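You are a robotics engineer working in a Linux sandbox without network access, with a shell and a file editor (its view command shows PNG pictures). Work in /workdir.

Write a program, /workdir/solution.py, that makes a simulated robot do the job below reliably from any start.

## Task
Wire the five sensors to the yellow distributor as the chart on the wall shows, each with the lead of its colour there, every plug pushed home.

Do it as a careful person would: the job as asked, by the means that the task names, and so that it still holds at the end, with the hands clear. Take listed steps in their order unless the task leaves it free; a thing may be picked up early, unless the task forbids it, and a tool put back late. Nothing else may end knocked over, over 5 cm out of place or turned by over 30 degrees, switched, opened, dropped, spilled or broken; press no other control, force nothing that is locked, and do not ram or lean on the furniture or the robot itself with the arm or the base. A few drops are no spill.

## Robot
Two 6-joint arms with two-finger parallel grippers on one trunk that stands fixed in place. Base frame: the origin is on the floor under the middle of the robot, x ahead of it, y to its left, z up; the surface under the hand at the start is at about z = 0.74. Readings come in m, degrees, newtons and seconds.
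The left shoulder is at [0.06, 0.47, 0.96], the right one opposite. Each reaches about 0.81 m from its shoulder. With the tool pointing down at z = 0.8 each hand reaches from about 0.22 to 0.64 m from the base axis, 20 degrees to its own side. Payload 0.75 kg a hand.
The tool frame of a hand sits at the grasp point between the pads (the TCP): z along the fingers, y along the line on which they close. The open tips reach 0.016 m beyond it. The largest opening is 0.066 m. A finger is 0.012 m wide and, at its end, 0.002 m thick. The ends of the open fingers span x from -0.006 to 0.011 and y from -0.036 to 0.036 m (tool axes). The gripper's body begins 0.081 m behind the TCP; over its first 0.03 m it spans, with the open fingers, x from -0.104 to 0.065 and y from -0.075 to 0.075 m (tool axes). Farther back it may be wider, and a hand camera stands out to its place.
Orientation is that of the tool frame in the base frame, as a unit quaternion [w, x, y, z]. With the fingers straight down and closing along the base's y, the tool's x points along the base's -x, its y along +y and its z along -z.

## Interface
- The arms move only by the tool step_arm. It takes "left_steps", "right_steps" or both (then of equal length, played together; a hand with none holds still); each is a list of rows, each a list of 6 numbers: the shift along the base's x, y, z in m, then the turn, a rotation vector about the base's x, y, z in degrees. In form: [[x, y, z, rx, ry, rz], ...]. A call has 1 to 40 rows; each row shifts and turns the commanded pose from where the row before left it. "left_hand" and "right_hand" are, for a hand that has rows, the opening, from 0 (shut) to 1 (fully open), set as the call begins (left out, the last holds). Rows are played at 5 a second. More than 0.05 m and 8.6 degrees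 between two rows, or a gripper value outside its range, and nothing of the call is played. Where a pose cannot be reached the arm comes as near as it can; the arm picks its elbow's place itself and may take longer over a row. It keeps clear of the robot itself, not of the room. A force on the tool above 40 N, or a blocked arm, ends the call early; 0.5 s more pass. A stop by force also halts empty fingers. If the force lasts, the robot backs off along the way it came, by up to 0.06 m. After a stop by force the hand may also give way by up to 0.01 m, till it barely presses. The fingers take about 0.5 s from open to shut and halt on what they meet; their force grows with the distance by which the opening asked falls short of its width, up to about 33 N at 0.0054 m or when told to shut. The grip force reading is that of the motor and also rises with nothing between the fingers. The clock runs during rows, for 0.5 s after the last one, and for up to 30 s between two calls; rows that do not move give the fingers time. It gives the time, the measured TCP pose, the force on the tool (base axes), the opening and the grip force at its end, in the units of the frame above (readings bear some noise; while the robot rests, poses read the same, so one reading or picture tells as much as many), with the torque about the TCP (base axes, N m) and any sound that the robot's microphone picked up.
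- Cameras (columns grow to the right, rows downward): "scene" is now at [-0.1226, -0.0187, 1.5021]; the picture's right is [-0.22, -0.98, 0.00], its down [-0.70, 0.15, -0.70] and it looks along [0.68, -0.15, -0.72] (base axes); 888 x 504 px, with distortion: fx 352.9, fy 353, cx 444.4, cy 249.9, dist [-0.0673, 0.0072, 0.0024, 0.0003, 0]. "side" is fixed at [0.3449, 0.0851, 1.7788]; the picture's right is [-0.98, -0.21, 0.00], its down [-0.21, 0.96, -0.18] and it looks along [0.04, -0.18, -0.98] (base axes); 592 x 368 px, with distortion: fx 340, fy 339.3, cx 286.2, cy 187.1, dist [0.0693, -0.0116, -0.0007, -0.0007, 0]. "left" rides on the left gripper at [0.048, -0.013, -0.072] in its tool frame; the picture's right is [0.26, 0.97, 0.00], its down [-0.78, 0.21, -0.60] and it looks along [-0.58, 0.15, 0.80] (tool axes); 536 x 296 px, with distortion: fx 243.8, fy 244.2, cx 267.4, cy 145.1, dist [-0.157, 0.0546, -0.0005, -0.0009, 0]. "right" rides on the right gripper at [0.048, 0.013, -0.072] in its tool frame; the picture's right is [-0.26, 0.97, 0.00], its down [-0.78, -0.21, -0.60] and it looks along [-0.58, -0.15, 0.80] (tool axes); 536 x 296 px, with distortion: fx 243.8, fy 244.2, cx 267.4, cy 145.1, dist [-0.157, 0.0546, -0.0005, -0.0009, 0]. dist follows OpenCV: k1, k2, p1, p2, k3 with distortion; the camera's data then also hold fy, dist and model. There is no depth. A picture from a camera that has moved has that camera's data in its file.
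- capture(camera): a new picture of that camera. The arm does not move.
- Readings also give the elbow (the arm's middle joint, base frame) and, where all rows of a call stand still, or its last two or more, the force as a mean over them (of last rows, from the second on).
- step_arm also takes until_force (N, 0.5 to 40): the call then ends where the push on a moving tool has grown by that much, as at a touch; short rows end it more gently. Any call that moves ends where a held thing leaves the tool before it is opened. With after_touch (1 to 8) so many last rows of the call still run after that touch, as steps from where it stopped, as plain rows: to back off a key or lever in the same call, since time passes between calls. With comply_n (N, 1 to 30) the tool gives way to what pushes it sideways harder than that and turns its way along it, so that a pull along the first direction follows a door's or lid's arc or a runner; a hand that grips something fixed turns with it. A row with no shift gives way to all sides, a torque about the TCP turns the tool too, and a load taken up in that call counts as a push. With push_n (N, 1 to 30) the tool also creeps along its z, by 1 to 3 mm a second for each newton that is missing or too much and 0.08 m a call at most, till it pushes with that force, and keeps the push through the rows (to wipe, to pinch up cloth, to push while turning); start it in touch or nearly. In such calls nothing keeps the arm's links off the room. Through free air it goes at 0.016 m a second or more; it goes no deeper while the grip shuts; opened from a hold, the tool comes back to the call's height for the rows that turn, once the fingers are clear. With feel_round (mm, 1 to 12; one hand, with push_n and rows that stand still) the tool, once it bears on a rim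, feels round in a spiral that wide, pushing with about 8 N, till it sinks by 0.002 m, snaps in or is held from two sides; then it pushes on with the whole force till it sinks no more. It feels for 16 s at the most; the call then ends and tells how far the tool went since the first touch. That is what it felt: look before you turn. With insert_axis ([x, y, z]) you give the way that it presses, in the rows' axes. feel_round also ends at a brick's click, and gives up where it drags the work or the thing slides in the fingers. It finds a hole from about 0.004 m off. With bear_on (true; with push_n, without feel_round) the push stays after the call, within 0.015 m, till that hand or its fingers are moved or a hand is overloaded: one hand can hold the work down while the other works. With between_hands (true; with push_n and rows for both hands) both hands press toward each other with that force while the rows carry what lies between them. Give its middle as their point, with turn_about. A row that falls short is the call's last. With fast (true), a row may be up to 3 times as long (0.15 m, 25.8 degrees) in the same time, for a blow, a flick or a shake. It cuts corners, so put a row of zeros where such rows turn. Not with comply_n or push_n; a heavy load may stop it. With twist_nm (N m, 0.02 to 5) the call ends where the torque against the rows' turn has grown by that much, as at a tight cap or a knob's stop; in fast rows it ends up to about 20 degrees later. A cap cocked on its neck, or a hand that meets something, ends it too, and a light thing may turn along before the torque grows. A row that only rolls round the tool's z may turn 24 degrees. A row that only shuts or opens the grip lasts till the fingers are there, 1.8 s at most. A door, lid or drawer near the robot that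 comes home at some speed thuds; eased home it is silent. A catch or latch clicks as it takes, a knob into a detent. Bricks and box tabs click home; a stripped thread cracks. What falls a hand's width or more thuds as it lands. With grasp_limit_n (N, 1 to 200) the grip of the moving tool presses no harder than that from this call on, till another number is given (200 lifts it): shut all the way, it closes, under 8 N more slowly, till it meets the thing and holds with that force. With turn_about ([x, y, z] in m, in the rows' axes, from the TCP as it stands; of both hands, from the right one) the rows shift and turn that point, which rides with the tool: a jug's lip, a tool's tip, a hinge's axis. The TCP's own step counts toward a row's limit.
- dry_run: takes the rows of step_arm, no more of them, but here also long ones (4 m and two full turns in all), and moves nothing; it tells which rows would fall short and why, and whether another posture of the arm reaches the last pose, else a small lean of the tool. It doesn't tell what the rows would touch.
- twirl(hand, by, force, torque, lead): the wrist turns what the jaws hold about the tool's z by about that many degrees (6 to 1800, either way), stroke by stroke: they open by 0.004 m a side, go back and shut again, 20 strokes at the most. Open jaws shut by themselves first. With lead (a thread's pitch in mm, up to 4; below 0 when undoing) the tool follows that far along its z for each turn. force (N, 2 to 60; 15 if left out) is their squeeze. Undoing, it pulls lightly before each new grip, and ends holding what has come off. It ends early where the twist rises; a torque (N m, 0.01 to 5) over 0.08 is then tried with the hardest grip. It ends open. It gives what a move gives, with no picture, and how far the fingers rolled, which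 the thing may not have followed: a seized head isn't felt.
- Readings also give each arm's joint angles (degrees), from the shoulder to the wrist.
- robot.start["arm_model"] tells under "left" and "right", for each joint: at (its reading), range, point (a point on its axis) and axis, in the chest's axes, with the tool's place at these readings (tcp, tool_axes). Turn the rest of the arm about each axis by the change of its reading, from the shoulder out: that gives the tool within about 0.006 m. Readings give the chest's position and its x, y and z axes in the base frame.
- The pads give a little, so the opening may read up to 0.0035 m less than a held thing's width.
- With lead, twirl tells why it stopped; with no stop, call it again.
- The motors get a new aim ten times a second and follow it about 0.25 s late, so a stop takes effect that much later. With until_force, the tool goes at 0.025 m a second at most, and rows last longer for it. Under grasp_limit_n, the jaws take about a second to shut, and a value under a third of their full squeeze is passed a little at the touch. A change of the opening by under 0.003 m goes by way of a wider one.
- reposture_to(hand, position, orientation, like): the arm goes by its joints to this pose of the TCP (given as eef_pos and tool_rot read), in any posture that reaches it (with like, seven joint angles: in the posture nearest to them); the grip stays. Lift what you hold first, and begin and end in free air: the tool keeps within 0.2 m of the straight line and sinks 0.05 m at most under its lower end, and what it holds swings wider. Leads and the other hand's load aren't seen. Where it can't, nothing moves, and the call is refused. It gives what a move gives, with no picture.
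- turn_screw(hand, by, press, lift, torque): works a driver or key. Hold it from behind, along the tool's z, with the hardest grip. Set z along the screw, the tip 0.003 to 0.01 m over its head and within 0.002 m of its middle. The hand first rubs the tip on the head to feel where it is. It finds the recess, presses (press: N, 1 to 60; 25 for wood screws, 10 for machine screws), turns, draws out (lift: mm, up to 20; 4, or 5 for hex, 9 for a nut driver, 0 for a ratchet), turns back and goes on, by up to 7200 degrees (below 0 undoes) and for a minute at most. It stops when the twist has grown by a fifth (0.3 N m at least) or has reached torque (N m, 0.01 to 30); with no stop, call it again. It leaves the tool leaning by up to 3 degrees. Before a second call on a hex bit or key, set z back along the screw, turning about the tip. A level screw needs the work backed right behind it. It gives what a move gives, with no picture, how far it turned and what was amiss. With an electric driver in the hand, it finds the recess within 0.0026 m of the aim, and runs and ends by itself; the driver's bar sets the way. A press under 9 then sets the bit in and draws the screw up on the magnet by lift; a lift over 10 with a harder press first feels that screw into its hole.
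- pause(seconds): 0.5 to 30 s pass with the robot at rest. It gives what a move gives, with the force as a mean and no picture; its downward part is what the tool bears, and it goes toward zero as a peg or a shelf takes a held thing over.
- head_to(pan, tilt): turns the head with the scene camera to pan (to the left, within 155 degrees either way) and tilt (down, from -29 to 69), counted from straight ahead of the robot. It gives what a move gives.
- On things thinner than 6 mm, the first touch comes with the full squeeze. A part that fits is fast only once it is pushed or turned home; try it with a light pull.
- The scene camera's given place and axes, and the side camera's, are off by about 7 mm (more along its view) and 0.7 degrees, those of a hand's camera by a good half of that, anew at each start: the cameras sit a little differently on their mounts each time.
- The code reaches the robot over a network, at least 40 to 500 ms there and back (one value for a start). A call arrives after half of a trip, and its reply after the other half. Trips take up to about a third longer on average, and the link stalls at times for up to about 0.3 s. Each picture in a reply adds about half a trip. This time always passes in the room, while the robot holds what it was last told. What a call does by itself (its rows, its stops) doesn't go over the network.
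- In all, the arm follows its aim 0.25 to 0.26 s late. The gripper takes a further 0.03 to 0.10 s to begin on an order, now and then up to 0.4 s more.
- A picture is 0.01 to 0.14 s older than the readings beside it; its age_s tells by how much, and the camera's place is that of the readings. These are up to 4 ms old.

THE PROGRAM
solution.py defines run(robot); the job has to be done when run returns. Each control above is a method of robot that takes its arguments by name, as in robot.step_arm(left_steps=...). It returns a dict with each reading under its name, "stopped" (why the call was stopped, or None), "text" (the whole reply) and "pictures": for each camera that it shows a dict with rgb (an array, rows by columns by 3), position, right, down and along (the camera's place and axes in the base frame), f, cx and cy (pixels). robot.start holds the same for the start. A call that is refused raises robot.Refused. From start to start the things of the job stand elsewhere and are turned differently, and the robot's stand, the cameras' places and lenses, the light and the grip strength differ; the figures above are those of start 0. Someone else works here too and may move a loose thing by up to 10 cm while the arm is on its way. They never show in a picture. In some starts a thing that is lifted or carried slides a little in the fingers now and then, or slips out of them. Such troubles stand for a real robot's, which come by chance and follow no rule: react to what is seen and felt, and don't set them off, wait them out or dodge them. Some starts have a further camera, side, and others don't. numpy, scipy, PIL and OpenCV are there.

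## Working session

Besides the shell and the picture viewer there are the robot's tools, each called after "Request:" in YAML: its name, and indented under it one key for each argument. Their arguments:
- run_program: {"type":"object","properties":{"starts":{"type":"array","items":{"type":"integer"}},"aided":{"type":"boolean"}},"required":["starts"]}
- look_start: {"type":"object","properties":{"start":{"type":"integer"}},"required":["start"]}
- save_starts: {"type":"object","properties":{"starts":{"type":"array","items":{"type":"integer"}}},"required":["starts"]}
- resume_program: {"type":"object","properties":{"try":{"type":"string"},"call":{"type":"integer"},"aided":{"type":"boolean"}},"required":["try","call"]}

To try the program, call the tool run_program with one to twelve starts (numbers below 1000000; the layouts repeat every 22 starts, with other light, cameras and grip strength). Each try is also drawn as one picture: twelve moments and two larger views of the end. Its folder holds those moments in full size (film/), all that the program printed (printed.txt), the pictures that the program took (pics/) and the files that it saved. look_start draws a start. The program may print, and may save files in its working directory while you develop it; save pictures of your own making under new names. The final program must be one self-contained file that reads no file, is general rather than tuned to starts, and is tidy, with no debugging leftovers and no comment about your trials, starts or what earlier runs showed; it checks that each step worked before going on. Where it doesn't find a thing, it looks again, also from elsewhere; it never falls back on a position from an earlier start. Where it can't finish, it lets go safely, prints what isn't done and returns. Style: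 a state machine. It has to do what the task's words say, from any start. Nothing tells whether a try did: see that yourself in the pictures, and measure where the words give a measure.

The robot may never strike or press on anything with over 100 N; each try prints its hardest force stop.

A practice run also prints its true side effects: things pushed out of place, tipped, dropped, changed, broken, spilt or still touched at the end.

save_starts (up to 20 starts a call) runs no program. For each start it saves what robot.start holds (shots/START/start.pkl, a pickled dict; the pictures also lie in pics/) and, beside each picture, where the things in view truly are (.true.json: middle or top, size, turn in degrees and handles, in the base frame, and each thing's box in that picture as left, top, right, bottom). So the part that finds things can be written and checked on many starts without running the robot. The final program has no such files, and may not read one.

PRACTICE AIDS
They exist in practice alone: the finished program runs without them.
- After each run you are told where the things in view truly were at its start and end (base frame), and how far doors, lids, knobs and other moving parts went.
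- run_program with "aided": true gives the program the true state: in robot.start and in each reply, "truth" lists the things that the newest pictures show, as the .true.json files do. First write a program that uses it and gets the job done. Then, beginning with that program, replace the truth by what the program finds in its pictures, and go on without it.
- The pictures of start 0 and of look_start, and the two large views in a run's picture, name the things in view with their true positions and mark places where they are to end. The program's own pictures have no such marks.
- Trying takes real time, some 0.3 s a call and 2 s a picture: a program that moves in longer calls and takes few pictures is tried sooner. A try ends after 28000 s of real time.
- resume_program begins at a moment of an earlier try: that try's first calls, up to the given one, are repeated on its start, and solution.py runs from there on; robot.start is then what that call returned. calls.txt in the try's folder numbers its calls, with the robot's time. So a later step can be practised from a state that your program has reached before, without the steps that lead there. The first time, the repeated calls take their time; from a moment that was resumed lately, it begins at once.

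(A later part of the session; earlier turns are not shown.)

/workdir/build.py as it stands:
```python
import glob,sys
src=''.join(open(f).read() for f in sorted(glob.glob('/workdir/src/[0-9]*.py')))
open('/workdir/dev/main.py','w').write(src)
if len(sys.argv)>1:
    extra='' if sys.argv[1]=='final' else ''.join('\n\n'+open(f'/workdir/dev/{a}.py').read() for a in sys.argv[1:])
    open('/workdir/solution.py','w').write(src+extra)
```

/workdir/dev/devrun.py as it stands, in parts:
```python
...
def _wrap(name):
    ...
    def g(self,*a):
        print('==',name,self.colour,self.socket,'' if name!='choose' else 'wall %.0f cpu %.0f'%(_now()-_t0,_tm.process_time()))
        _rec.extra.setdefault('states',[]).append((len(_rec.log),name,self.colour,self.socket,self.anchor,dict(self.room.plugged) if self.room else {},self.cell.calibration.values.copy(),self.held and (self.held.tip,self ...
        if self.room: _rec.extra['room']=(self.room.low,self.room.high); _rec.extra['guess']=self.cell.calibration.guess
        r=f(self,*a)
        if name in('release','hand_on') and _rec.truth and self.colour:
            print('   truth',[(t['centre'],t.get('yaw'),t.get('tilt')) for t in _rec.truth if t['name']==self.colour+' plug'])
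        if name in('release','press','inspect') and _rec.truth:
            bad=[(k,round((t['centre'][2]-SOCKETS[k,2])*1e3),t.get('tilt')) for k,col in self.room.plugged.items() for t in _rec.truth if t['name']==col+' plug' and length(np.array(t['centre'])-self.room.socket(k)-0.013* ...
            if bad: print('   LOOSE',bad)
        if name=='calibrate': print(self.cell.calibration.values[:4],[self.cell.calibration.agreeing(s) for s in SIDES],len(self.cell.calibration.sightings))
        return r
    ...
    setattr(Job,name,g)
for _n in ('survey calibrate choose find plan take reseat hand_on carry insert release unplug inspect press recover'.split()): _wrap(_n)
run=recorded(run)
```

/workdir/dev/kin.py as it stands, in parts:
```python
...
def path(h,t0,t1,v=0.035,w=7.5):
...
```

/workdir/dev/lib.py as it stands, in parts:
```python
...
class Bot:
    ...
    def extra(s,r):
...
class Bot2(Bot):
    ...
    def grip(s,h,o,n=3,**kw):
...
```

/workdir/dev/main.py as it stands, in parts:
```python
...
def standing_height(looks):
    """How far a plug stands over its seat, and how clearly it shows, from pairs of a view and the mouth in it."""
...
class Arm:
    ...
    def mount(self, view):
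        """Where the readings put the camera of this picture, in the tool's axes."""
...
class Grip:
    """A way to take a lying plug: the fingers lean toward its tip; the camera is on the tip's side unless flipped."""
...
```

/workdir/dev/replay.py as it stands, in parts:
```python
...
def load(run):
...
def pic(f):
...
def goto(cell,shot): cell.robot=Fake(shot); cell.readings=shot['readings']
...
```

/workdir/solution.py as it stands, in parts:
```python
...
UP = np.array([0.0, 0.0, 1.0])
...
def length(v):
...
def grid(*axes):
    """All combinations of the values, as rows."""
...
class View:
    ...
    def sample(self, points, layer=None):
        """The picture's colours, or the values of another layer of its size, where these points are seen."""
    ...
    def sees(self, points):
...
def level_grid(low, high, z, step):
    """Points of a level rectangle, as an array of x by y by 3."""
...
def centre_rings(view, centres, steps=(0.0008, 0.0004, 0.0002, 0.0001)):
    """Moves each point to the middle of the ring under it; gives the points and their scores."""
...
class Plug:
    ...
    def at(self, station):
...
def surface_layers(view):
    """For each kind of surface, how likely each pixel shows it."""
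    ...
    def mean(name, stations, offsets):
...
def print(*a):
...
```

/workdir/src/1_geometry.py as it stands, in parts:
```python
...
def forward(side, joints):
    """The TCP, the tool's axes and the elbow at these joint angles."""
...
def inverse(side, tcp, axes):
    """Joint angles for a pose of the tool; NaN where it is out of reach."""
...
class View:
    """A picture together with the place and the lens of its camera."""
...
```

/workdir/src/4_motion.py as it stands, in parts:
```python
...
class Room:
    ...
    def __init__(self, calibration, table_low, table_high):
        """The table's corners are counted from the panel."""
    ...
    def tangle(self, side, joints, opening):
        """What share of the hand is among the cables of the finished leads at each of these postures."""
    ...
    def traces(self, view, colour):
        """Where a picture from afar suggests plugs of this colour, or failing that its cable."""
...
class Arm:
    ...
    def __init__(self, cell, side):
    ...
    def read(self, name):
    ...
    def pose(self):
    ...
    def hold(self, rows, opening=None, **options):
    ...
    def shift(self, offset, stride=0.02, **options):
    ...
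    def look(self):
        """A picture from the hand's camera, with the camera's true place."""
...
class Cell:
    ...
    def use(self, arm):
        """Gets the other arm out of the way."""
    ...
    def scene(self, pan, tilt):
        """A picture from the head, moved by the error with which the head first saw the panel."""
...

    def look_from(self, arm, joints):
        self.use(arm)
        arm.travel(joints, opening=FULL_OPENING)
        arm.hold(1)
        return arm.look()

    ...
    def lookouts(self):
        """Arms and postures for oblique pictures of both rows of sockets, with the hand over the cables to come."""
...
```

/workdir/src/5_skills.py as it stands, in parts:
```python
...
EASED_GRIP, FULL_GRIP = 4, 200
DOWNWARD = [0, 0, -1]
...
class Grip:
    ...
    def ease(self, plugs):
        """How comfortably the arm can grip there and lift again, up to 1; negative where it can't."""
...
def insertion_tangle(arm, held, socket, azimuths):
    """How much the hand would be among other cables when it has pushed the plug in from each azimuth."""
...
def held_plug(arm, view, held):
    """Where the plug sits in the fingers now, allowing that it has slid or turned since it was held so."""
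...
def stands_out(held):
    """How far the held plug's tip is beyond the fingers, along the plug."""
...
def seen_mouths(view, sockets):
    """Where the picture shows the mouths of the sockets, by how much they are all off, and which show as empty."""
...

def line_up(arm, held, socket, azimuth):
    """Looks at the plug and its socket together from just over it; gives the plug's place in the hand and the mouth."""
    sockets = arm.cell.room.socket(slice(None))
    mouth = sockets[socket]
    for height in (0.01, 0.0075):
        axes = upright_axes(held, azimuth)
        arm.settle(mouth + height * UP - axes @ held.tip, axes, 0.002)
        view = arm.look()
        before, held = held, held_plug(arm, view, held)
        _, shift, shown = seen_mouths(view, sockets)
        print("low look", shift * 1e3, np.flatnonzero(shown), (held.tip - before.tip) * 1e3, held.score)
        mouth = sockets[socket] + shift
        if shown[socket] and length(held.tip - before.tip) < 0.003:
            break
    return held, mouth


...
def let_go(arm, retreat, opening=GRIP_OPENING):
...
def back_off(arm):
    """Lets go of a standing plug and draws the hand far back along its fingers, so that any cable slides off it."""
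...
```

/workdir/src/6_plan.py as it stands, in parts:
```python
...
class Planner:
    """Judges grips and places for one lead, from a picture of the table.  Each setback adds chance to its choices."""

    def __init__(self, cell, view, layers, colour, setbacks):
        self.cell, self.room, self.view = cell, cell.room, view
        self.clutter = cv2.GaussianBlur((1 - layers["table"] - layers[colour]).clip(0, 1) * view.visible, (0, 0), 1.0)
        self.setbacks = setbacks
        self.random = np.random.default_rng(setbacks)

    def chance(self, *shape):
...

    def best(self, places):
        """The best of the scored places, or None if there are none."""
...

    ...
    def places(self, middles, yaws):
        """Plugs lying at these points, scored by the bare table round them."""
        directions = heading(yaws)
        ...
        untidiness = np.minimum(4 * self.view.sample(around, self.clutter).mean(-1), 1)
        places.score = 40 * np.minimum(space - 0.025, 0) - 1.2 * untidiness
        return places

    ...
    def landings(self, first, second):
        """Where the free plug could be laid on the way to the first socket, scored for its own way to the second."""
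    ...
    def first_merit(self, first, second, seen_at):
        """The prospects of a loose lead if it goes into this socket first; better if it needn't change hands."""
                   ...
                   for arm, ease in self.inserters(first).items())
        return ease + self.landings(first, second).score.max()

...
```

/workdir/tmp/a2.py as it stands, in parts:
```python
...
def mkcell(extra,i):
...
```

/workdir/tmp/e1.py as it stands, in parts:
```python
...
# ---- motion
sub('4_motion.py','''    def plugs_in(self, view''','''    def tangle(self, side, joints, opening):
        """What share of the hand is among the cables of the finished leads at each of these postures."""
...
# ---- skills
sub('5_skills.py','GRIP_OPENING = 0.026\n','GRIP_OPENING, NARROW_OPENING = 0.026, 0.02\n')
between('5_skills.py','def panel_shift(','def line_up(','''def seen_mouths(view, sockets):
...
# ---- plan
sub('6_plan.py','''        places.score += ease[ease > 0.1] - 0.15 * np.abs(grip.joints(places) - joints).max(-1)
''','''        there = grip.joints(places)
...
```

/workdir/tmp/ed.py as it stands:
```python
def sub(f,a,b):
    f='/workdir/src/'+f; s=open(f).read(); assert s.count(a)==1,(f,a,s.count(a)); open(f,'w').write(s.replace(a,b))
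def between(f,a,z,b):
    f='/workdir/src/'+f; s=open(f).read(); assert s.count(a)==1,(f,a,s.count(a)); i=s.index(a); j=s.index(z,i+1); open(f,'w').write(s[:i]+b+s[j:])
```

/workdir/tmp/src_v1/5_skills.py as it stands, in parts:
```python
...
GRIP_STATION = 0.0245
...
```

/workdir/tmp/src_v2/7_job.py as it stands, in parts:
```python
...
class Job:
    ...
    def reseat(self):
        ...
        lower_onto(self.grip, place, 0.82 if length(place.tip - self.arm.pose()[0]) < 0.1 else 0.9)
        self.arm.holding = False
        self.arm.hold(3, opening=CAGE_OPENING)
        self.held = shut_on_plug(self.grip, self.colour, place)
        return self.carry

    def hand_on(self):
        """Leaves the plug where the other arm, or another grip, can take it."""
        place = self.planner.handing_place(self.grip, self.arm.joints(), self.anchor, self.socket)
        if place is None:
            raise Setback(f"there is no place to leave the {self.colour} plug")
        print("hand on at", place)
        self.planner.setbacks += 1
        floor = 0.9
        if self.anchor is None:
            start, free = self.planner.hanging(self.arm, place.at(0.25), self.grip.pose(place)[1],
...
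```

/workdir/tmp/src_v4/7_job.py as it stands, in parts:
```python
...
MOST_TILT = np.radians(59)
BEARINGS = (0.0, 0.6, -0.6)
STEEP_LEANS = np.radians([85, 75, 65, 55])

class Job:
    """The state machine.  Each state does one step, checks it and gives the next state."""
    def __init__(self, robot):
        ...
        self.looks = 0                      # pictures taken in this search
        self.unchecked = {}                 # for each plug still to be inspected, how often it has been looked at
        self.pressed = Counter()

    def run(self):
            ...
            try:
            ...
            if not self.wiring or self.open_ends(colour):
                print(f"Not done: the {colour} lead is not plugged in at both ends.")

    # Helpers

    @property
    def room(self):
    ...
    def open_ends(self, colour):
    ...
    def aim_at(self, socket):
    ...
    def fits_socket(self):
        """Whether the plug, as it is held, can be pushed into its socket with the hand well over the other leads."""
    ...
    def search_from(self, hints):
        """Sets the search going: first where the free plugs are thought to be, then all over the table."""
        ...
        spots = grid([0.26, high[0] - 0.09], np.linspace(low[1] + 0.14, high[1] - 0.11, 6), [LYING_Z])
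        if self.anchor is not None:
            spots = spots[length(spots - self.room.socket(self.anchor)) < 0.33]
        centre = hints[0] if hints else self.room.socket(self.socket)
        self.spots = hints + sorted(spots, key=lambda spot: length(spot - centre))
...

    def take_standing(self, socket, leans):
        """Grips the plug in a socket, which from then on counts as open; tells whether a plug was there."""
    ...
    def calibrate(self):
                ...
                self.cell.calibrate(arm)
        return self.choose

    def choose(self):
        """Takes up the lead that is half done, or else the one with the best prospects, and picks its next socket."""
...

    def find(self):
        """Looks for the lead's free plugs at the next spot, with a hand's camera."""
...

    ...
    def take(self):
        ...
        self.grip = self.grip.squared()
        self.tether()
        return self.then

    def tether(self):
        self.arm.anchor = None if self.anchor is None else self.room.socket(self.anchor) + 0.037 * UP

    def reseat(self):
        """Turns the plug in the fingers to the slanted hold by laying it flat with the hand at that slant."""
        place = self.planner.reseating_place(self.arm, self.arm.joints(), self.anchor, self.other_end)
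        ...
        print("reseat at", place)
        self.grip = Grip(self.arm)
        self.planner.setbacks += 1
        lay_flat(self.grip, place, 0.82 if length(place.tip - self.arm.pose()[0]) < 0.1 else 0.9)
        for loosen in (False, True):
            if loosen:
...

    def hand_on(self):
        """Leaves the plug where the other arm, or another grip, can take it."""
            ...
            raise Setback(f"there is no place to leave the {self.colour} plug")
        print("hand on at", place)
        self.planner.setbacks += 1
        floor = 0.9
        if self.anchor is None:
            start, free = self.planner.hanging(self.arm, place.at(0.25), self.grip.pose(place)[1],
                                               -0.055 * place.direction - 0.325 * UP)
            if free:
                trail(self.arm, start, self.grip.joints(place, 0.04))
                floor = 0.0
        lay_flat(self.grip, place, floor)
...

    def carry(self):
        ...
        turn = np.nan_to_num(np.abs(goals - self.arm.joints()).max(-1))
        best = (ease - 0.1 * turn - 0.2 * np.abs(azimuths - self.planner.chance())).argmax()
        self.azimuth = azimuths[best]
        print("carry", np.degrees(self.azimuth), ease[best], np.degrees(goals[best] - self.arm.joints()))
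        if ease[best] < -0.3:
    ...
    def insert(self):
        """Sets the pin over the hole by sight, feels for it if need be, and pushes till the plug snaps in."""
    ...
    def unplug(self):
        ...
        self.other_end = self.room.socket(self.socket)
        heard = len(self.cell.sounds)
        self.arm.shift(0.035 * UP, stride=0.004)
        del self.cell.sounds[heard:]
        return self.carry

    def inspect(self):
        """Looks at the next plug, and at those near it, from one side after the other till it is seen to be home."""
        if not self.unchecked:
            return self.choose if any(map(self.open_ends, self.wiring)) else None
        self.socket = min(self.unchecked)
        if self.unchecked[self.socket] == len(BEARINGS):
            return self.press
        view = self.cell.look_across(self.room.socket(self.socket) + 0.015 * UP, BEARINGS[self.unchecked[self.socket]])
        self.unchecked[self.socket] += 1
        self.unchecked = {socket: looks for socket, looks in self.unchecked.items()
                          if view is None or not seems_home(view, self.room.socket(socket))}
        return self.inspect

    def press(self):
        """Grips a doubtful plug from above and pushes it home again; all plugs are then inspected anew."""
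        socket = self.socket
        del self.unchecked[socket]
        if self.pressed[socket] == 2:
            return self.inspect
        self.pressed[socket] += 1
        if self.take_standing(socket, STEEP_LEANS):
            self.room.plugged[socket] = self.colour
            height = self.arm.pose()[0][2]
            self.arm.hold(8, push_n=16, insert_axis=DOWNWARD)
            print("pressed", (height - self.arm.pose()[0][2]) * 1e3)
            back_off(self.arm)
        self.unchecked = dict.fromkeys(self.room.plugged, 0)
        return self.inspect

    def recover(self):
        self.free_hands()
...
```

View /workdir/tmp/v.png

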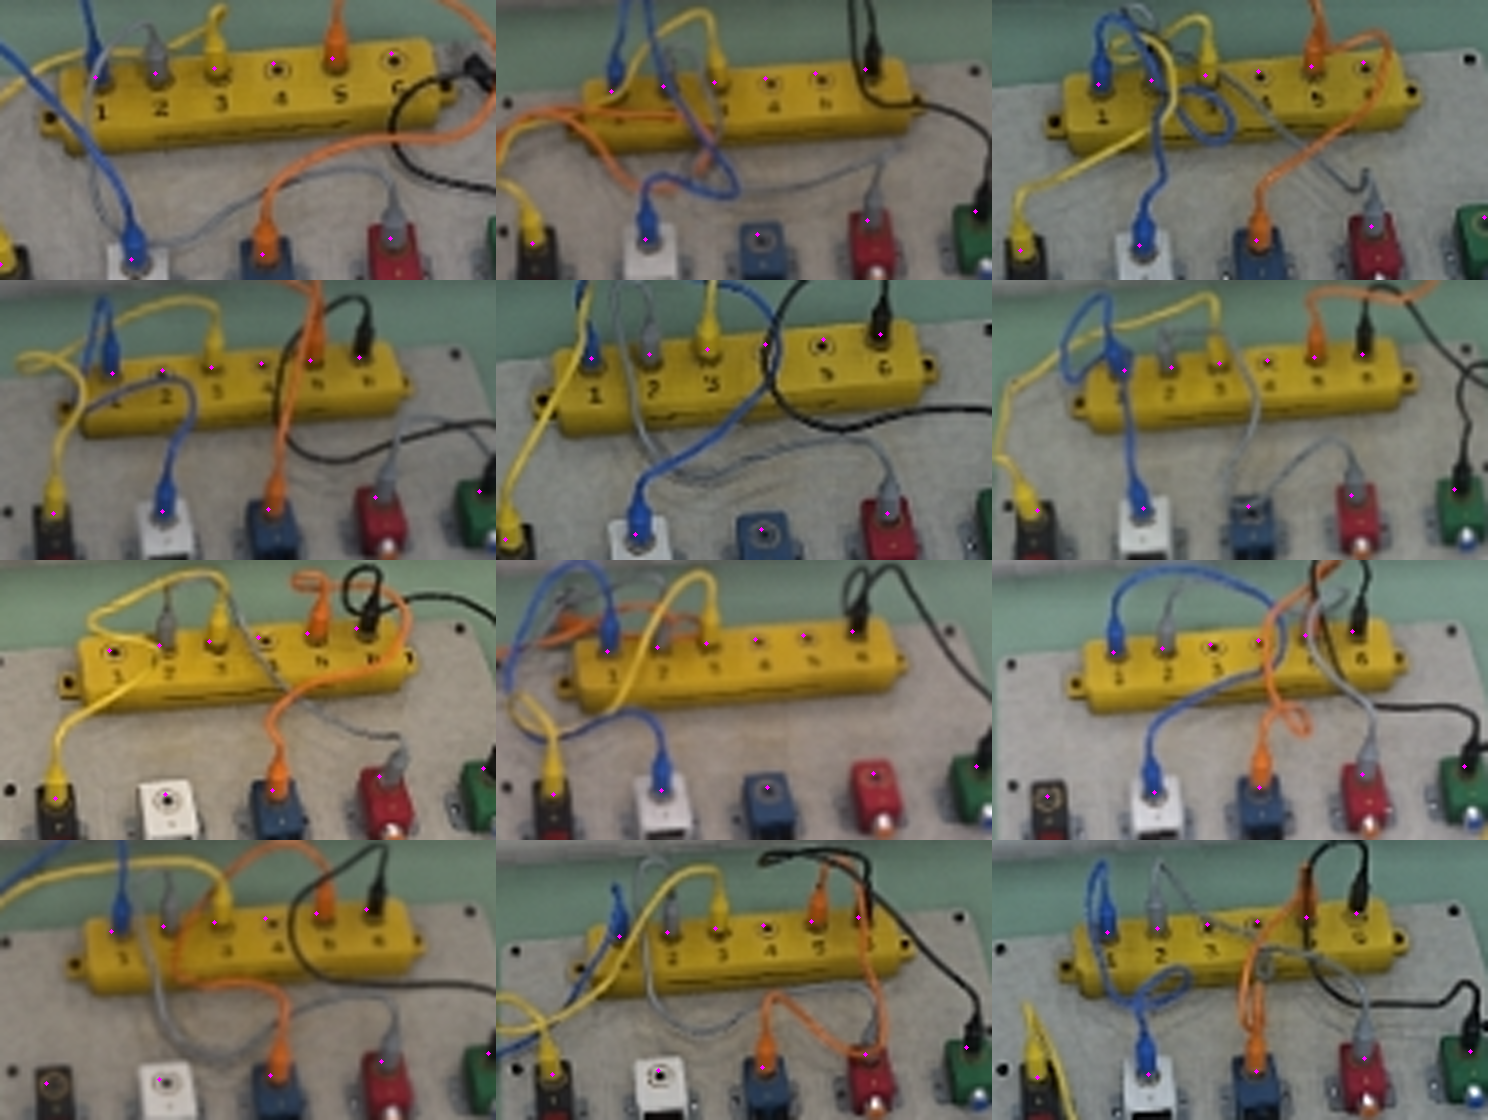

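```bash
cd /workdir; export OMP_NUM_THREADS=1; cat > tmp/e2.py <<'E'
import sys; sys.path.insert(0,'/workdir/tmp')
from ed import *
J='7_job.py'
sub(J,'''BEARINGS = (0.0, 0.6, -0.6)
''','''MOST_PRESSES = 3
''')
sub(J,'''        self.unchecked = {}                 # for each plug still to be inspected, how often it has been looked at
        self.pressed = Counter()
''','''        self.uppermost = None               # the lead that was lifted last, and so lies over all others
        self.bare, self.lookouts = None, []  # the panel as it looked without plugs, from the head and from the hands
        self.doubtful, self.pressed = [], Counter()
''')
sub(J,'''                print(f"Not done: the {colour} lead is not plugged in at both ends.")
''','''                print(f"Not done: the {colour} lead is not plugged in at both ends.")
            elif set(self.wiring[colour]) & set(self.doubtful):
                print(f"Not done: a plug of the {colour} lead is not seen to be all the way in.")
''')
between(J,'''        return self.choose

    def choose(''','    def find(','''        return self.choose if self.bare else self.memorise

    def memorise(self):
        """Notes how the empty sockets look from the places from which the plugs will be inspected."""
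        self.lookouts = []
        for arm, joints in self.cell.lookouts():
            with suppress(Setback):
                self.lookouts.append((arm, joints, clear_mouths(self.cell.look_from(arm, joints), self.room)))
        self.bare = self.cell.overview()
        return self.choose

    def choose(self):
        """Checks that no plug has come out, and picks the next lead and socket.

        The leads go from left to right along the distributor, which keeps the hand out of the finished cables.
        One that gives trouble waits for the others, much sooner if it hasn't been lifted yet.
        """
        waiting = [colour for colour in self.wiring if self.open_ends(colour)]
        if not waiting:
            return self.inspect
        view = self.cell.overview()
        empty = look_unchanged(self.bare, view, self.room.socket(slice(None)))
        self.doubtful = [socket for socket in self.room.plugged if empty[socket] and self.pressed[socket] < 2]
        if self.doubtful:
            return self.press
        self.colour = min(waiting, key=lambda colour: (self.setbacks[colour] // (12 if colour == self.uppermost else 3),
                                                       colour != self.uppermost, self.wiring[colour][1]))
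        self.planner = Planner(self.cell, view, self.colour, self.setbacks[self.colour])
        hints = self.room.traces(deepcopy(view), self.colour)
        ends = self.open_ends(self.colour)
        if len(ends) == 2:
            ends = max(ends, ends[::-1], key=lambda order: self.planner.first_merit(*order, hints[0]))
        self.aim_at(ends[0])
        if self.anchor is not None and self.setbacks[self.colour] % 5 == 4:
            return self.unplug
        return self.search_from(hints)

''')
sub(J,'''            if self.anchor is not None:
                return self.unplug
            raise''','''            if self.anchor is not None and self.colour == self.uppermost:
                return self.unplug
            raise''')
sub(J,'''        self.tether()
        return self.then

    def tether(self):
        self.arm.anchor = None if self.anchor is None else self.room.socket(self.anchor) + 0.037 * UP
''','''        if self.anchor is None:
            self.uppermost = self.colour
        else:
            self.arm.anchor = self.room.socket(self.anchor) + 0.037 * UP
        return self.then
''')
between(J,'''        for loosen in (False, True):''','    def hand_on','''        self.arm.holding = False
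        self.arm.hold(3, opening=0.016)
        self.arm.hold(4, opening=0.0, grasp_limit_n=FULL_GRIP)
        self.arm.holding = 0.009 < self.arm.read("width") < 0.013
        if self.arm.holding:
            self.held = held_plug(self.arm, self.arm.look(), self.grip.hold())
            print("reseated", self.held.tip * 1e3, self.held.direction, self.held.score, stands_out(self.held), self.arm.read("gripper_force"))
            if self.fits_socket():
                return self.carry
        let_go(self.arm, 0.04 * UP)
        self.setbacks[self.colour] += 1
        return self.search_from([place.at(GRIP_STATION)])

''')
sub(J,'"""Turns the plug in the fingers to the slanted hold by laying it flat with the hand at that slant."""','"""Changes to the slanted hold: lays the plug flat with the hand at that slant, loosens the grip and shuts it."""')
sub(J,'''        best = (ease - 0.1 * turn - 0.2 * np.abs(azimuths - self.planner.chance())).argmax()
''','''        tangle = insertion_tangle(self.arm, self.held, self.socket, azimuths)
        best = (np.minimum(ease, 0.7) - 3 * tangle - 0.1 * turn - 0.2 * np.abs(azimuths - self.planner.chance())).argmax()
''')
sub(J,'''print("carry", np.degrees(self.azimuth), ease[best],''','''print("carry", np.degrees(self.azimuth), ease[best], tangle[best],''')
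sub(J,'''        heard = len(self.cell.sounds)
        self.arm.shift(0.035 * UP, stride=0.004)
        del self.cell.sounds[heard:]
''','''        self.uppermost = self.colour
        self.arm.shift(0.035 * UP, stride=0.004)
''')
between(J,'    def inspect(','    def recover(','''    def inspect(self):
        """Measures, from all lookouts together, how far each plug stands over its seat."""
        looks = {socket: [] for socket in self.room.plugged}
        for arm, joints, mouths in self.lookouts:
            with suppress(Setback):
                view = self.cell.look_from(arm, joints)
                for socket in looks.keys() & mouths.keys():
                    looks[socket].append((view, mouths[socket]))
        self.doubtful = [socket for socket in looks if not is_home(looks[socket], self.pressed[socket])]
        print("doubtful", self.doubtful, list(looks))
        return self.press if any(self.pressed[socket] < MOST_PRESSES for socket in self.doubtful) else None

    def press(self):
        """Grips the next doubtful plug from above and pushes it home again; with none there, the socket is open."""
        self.doubtful = [socket for socket in self.doubtful if self.pressed[socket] < MOST_PRESSES]
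        if not self.doubtful:
            return self.choose
        socket = self.doubtful.pop()
        self.pressed[socket] += 1
        if self.take_standing(socket, STEEP_LEANS):
            self.room.plugged[socket] = self.colour
            height = self.arm.pose()[0][2]
            self.arm.hold(8, push_n=16, insert_axis=DOWNWARD)
            print("pressed", (height - self.arm.pose()[0][2]) * 1e3)
            back_off(self.arm)
        else:
            self.pressed[socket] = 0
        return self.press

''')
sub('6_plan.py','''    def __init__(self, cell, view, layers, colour, setbacks):
        self.cell, self.room, self.view = cell, cell.room, view
''','''    def __init__(self, cell, view, colour, setbacks):
        self.cell, self.room, self.view = cell, cell.room, view
        layers = surface_layers(view)
''')
sub('6_plan.py','''        return ease + self.landings(first, second).score.max()''','''        return ease + self.landings(first, second).score.max() + self.chance()''')
sub('4_motion.py','''    def look_from(self''','''    def overview(self):
        """A picture of the table from the head, with both arms out of the way."""
        self.use(None)
        return self.scene(-6, 48)

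    def look_from(self''')
sub('5_skills.py','''def line_up(''','''def clear_mouths(view, room):
    """The mouths, as this picture shows them, of those sockets in which it would show a plug well."""
    sockets = room.socket(slice(None))
    mouths, _, shown = seen_mouths(view, sockets)
    shown &= view.sees(mouths[:, None] + np.linspace(0, 0.03, 4)[:, None] * UP).all(1)
    print("mouths", np.flatnonzero(shown), length(sockets - view.position)[shown] * 100)
    return {socket: mouths[socket] for socket in np.flatnonzero(shown & (length(sockets - view.position) < 0.3))}


def look_unchanged(before, now, sockets):
    """Which sockets look the same in two pictures that were taken from one place."""
    def change(points):
        first, second = (np.log(view.sample(points, cv2.GaussianBlur(view.image, (0, 0), 0.7)) + 20)
                         for view in (before, now))
        return second - first

    exposure = np.median(change(level_grid(sockets.min(0) - 0.03, sockets.max(0) + 0.03, 0.76, 0.004)), axis=(0, 1))
    over_sockets = sockets[:, None] + grid([0.0], np.linspace(-0.004, 0.004, 5), np.linspace(0.0, 0.024, 7))
    return length(change(over_sockets) - exposure).mean(1) < 0.17


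def is_home(looks, presses):
    """Whether these pairs of a view and the mouth in it show a plug all the way in; each press allows a little more."""
    if not looks:
        return presses > 0
    height, clearness = standing_height(looks)
    emptiness = max(centre_rings(view, mouth[None], [0.0004])[1][0] for view, mouth in looks)
    print("   standing", looks[0][1][:2], len(looks), height * 1e3, clearness, emptiness)
    return emptiness < 0.5 and clearness > 1.1 - 0.1 * presses and height < 0.0011 + 0.0004 * presses


def line_up(''')
E
python tmp/e2.py; sed -i "s/survey calibrate choose/survey calibrate memorise choose/" dev/devrun.py; python - <<'E'
s=open('/workdir/dev/devrun.py').read()
s=s.replace("        if name=='calibrate'","        if name=='memorise': _rec.extra['lookouts']=[(a.side,j,m) for a,j,m in self.lookouts]\n        if name=='calibrate'")
open('/workdir/dev/devrun.py','w').write(s)
E
python build.py rec devrun; python -m pyflakes solution.py 2>/dev/null | head; grep -n "look_across\|seems_home\|panel_shift\|unchecked" solution.py; bash dev/lg.sh 016_start15 | grep -n "hand on\|take\|== hand_on\|Setback" | cut -c1-170 | head -50
```

```text
6:[56 106] take right [42. 0.] False [0.298, -0.402, 0.745], [-0.96 , 0.278, -0.023],0.922 carry
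20:[81 176] take right [25.21 0. ] False [0.455, -0.34 , 0.743], [0.195, -0.977, -0.09 ],0.891 reseat
48:[147 316] take left [42. 0.] False [0.273, 0.185, 0.746], [-0.97 , -0.244, -0.001],0.915 carry
63:[175 390] take left [5.157 0. ] False [0.423, 0.154, 0.746], [0.206, 0.978, -0.034],0.885 reseat
80:[214 467] take left [25.21 0. ] False [0.31 , 0.311, 0.745], [-0.999, -0.047, -0.014],0.931 hand_on
82:[223 480] == hand_on black 10 
83:[223 480] hand on at [0.206, -0.06 , 0.746], [-0.766, -0.643, 0. ],1.086
92:[243 516] take right [42. 0.] False [0.393, 0.158, 0.746], [0.109, 0.994, 0.011],0.914 carry
106:[269 572] take right [42. 0.] False [0.4 , -0.45 , 0.744], [0.089, -0.994, -0.057],0.911 carry
120:[297 628] take right [42. -14.324] False [0.192, -0.269, 0.743], [-0.97 , 0.215, -0.115],0.863 carry
135:[327 696] take right [5.157 0. ] False [0.352, -0.026, 0.749], [-0.98 , -0.056, -0.188],0.850 reseat
142:[355 746] take left [5.157 0. ] False [0.374, 0.129, 0.745], [-0.053, 0.998, -0.032],0.808 reseat
159:[395 824] take left [25.21 0. ] True [0.254, 0.138, 0.745], [-0.999, 0.027, -0.024],0.903 hand_on
162:[411 849] == hand_on orange 4 
163:[411 849] hand on at [0.206, -0.06 , 0.746], [-0.766, -0.643, 0. ],0.907
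167:[424 877] take left [25.21 -27.502] True [0.218, -0.067, 0.743], [-0.354, -0.926, -0.127],0.861 hand_on
170:[439 899] == hand_on orange 4 
171:[439 899] hand on at [0.206, -0.06 , 0.746], [-0.766, -0.643, 0. ],1.032
175:[452 927] take left [25.21 -27.502] True [0.205, -0.073, 0.743], [-0.492, -0.867, -0.078],0.819 hand_on
177:[460 939] == hand_on orange 4 
178:[460 939] hand on at [0.206, -0.06 , 0.746], [-0.766, -0.643, 0. ],1.024
184:[477 970] take left [25.21 -27.502] True [0.211, -0.069, 0.745], [-0.379, -0.924, -0.045],0.861 hand_on
186:[485 984] == hand_on orange 4 
187:[485 984] hand on at [0.206, -0.06 , 0.746], [-0.766, -0.643, 0. ],1.032
193:[502 1015] take left [25.21 -27.502] True [0.207, -0.067, 0.742], [-0.529, -0.846, -0.065],0.712 hand_on
196:[518 1039] == hand_on orange 4 
197:[518 1039] hand on at [0.206, -0.06 , 0.746], [-0.766, -0.643, 0. ],1.034
207:[541 1079] take left [5.157 -14.324] True [0.419, 0.08 , 0.744], [0.979, -0.201, -0.024],0.745 hand_on
209:[551 1097] == hand_on orange 4 
210:[551 1097] hand on at [0.327, 0.157, 0.746], [0.5 , 0.866, 0. ],1.081
214:[562 1118] take left [-37.815 0. ] False [0.342, 0.142, 0.745], [0.953, 0.3 , -0.04 ],0.915 hand_on
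216:[570 1136] == hand_on orange 4 
217:[570 1136] hand on at [0.327, 0.157, 0.746], [0.5 , 0.866, 0. ],2.251
221:[583 1163] take right [25.21 14.324] False [0.336, 0.155, 0.744], [0.79 , 0.613, -0.021],0.893 reseat
239:[630 1281] take right [5.157 0. ] False [0.389, -0.295, 0.745], [-0.362, -0.931, -0.036],0.887 reseat
```

```bash
cd /workdir; export OMP_NUM_THREADS=1; cat > tmp/e3.py <<'E'
import sys; sys.path.insert(0,'/workdir/tmp')
from ed import *
sub('6_plan.py','''        self.setbacks = setbacks
        self.random''','''        self.setbacks, self.used = setbacks, []
        self.random''')
sub('6_plan.py','''    def best(self, places):''','''    def use(self, place):
        """Notes that a plug is laid here, so that the next choice differs if this doesn't help."""
        self.used.append(place.at(GRIP_STATION))
        self.setbacks += 1

    def best(self, places):''')
sub('6_plan.py','''        places.score = 40 * np.minimum(space - 0.025, 0) - 1.2 * untidiness
''','''        worn = sum(length(middles - spot) < 0.04 for spot in self.used)
        places.score = 40 * np.minimum(space - 0.025, 0) - 1.2 * untidiness - 0.7 * worn
''')
sub('7_job.py','''        self.grip = Grip(self.arm)
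        self.planner.setbacks += 1
''','''        self.grip = Grip(self.arm)
        self.planner.use(place)
''')
sub('7_job.py','''        print("hand on at", place)
        self.planner.setbacks += 1
''','''        print("hand on at", place)
        self.planner.use(place)
''')
E
python tmp/e3.py; python build.py rec devrun; cat > tmp/mock.py <<'E'
"kinematic stand-in that only serves to catch Python errors"
import sys; sys.path.insert(0,'/workdir/tmp'); sys.path.insert(0,'/workdir/dev')
from a2 import *
import time
run='016_start13'; shots,log,extra=load(run)
class Mock:
    Refused=KeyError
    def __init__(s): s.start=dict(shots[-1]['readings']); s.r=dict(s.start); s.n=0
    def step_arm(s,**k):
        s.n+=1; side='left' if 'left_steps' in k else 'right'; sg=np.array([-1,1,1,-1,1,-1]) if side=='left' else np.ones(6)
        q=np.radians(np.delete(s.r[side+'_joint angles'],2)*sg); tcp,ax,_=forward(side,q)
        for row in k[side+'_steps']: tcp=tcp+row[:3]; ax=Rotation.from_rotvec(row[3:],degrees=True).as_matrix()@ax
        q=inverse(side,tcp,ax); assert np.isfinite(q).all()
        s.r=dict(s.r); s.r[side+'_joint angles']=np.insert(np.degrees(q)*sg,2,0); s.r[side+'_eef_pos']=tcp; s.r['stopped']=None
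        if side+'_hand' in k: s.r[side+'_width']=max(k[side+'_hand']*0.066,0.011)
        return s.r
    def head_to(s,**k): return s.r
    def capture(s,camera):
        sh=[x for x in shots if x['cam']==camera][3 if camera!='scene' else 1]; p=pic(sh['file'])
        if camera!='scene':
            c2,_=mkcell(extra,1e9); goto(c2,sh); pl,tu=c2.arms[camera].mount(View(p)); sg=np.array([-1,1,1,-1,1,-1]) if camera=='left' else np.ones(6)
            tcp,ax,_=forward(camera,np.radians(np.delete(s.r[camera+'_joint angles'],2)*sg)); p['position']=tcp+ax@pl; p['right'],p['down'],p['along']=(ax@tu).T
        return {'pictures':{camera:p}}
job=Job(Mock()); c,_=mkcell(extra,1e9); job.cell.calibration=c.calibration; job.cell.room=c.room; c.room.plugged={}
job.wiring={'yellow':(6,2),'blue':(7,0),'orange':(8,4),'grey':(9,1),'black':(10,5)}
t=time.time(); print(job.memorise().__name__, job.choose().__name__, job.colour, job.socket,time.time()-t)
job.lookouts=[(a,j,{k:c.room.socket(k) for k in range(11)}) for a,j,m in job.lookouts][:3]
c.room.plugged={s:k for k,v in job.wiring.items() for s in v}
st=job.inspect(); print(time.time()-t)
while st==job.press: st=st()
print(st.__name__,job.cell.robot.n,time.time()-t)
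E
python tmp/mock.py 2>&1 | grep -v "standing grip\|width\|pressed\|standing seen" | tail -36
```

```text
mouths [] []
mouths [] []
mouths [] []
mouths [] []
mouths [] []
mouths [] []
mouths [] []
choose find blue 7 1.2043612003326416
   standing [0.31 0.04] 3 7.799999999999999 0.19338283081849417 0.0
   standing [ 0.43 -0.07] 3 5.8 0.4530540888177024 0.11212386625668336
   standing [ 0.31 -0.02] 3 7.799999999999999 0.3108125478029251 0.0
   standing [ 0.43 -0.01] 3 5.999999999999999 0.6133491711152925 0.07837653562100161
   standing [ 0.31 -0.09] 3 7.799999999999999 0.3481770233313242 0.0
   standing [ 0.43 -0.14] 3 7.799999999999999 0.6020075451831023 0.0
   standing [ 0.31 -0.15] 3 7.799999999999999 0.5911523864666621 0.0
   standing [ 0.43 -0.04] 3 3.0 0.49002107666598427 0.03880706450156524
   standing [ 0.32 -0.22] 3 1.9999999999999996 0.44132589250802995 0.0
   standing [ 0.43 -0.17] 3 4.599999999999999 0.6187054188052813 0.0
doubtful [6, 2, 7, 0, 8, 4, 9, 1, 10, 5] [6, 2, 7, 0, 8, 4, 9, 1, 10, 5]
4.430788040161133
standing right [85. 55.]
standing right [85.  0.]
standing right [85. 60.]
standing right [85.  0.]
standing right [ 85. -60.]
standing right [85.  0.]
standing left [ 75. -40.]
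standing left [85.  0.]
standing right [85. 55.]
standing left [85.  0.]
choose 117 6.574327707290649
```

```bash
cd /workdir && python build.py rec devrun && wc -l src/*.py solution.py
```

```text
   225 src/1_geometry.py
   225 src/2_survey.py
   208 src/3_plugs.py
   390 src/4_motion.py
   325 src/5_skills.py
   158 src/6_plan.py
   344 src/7_job.py
  1932 solution.py
  3807 total
```

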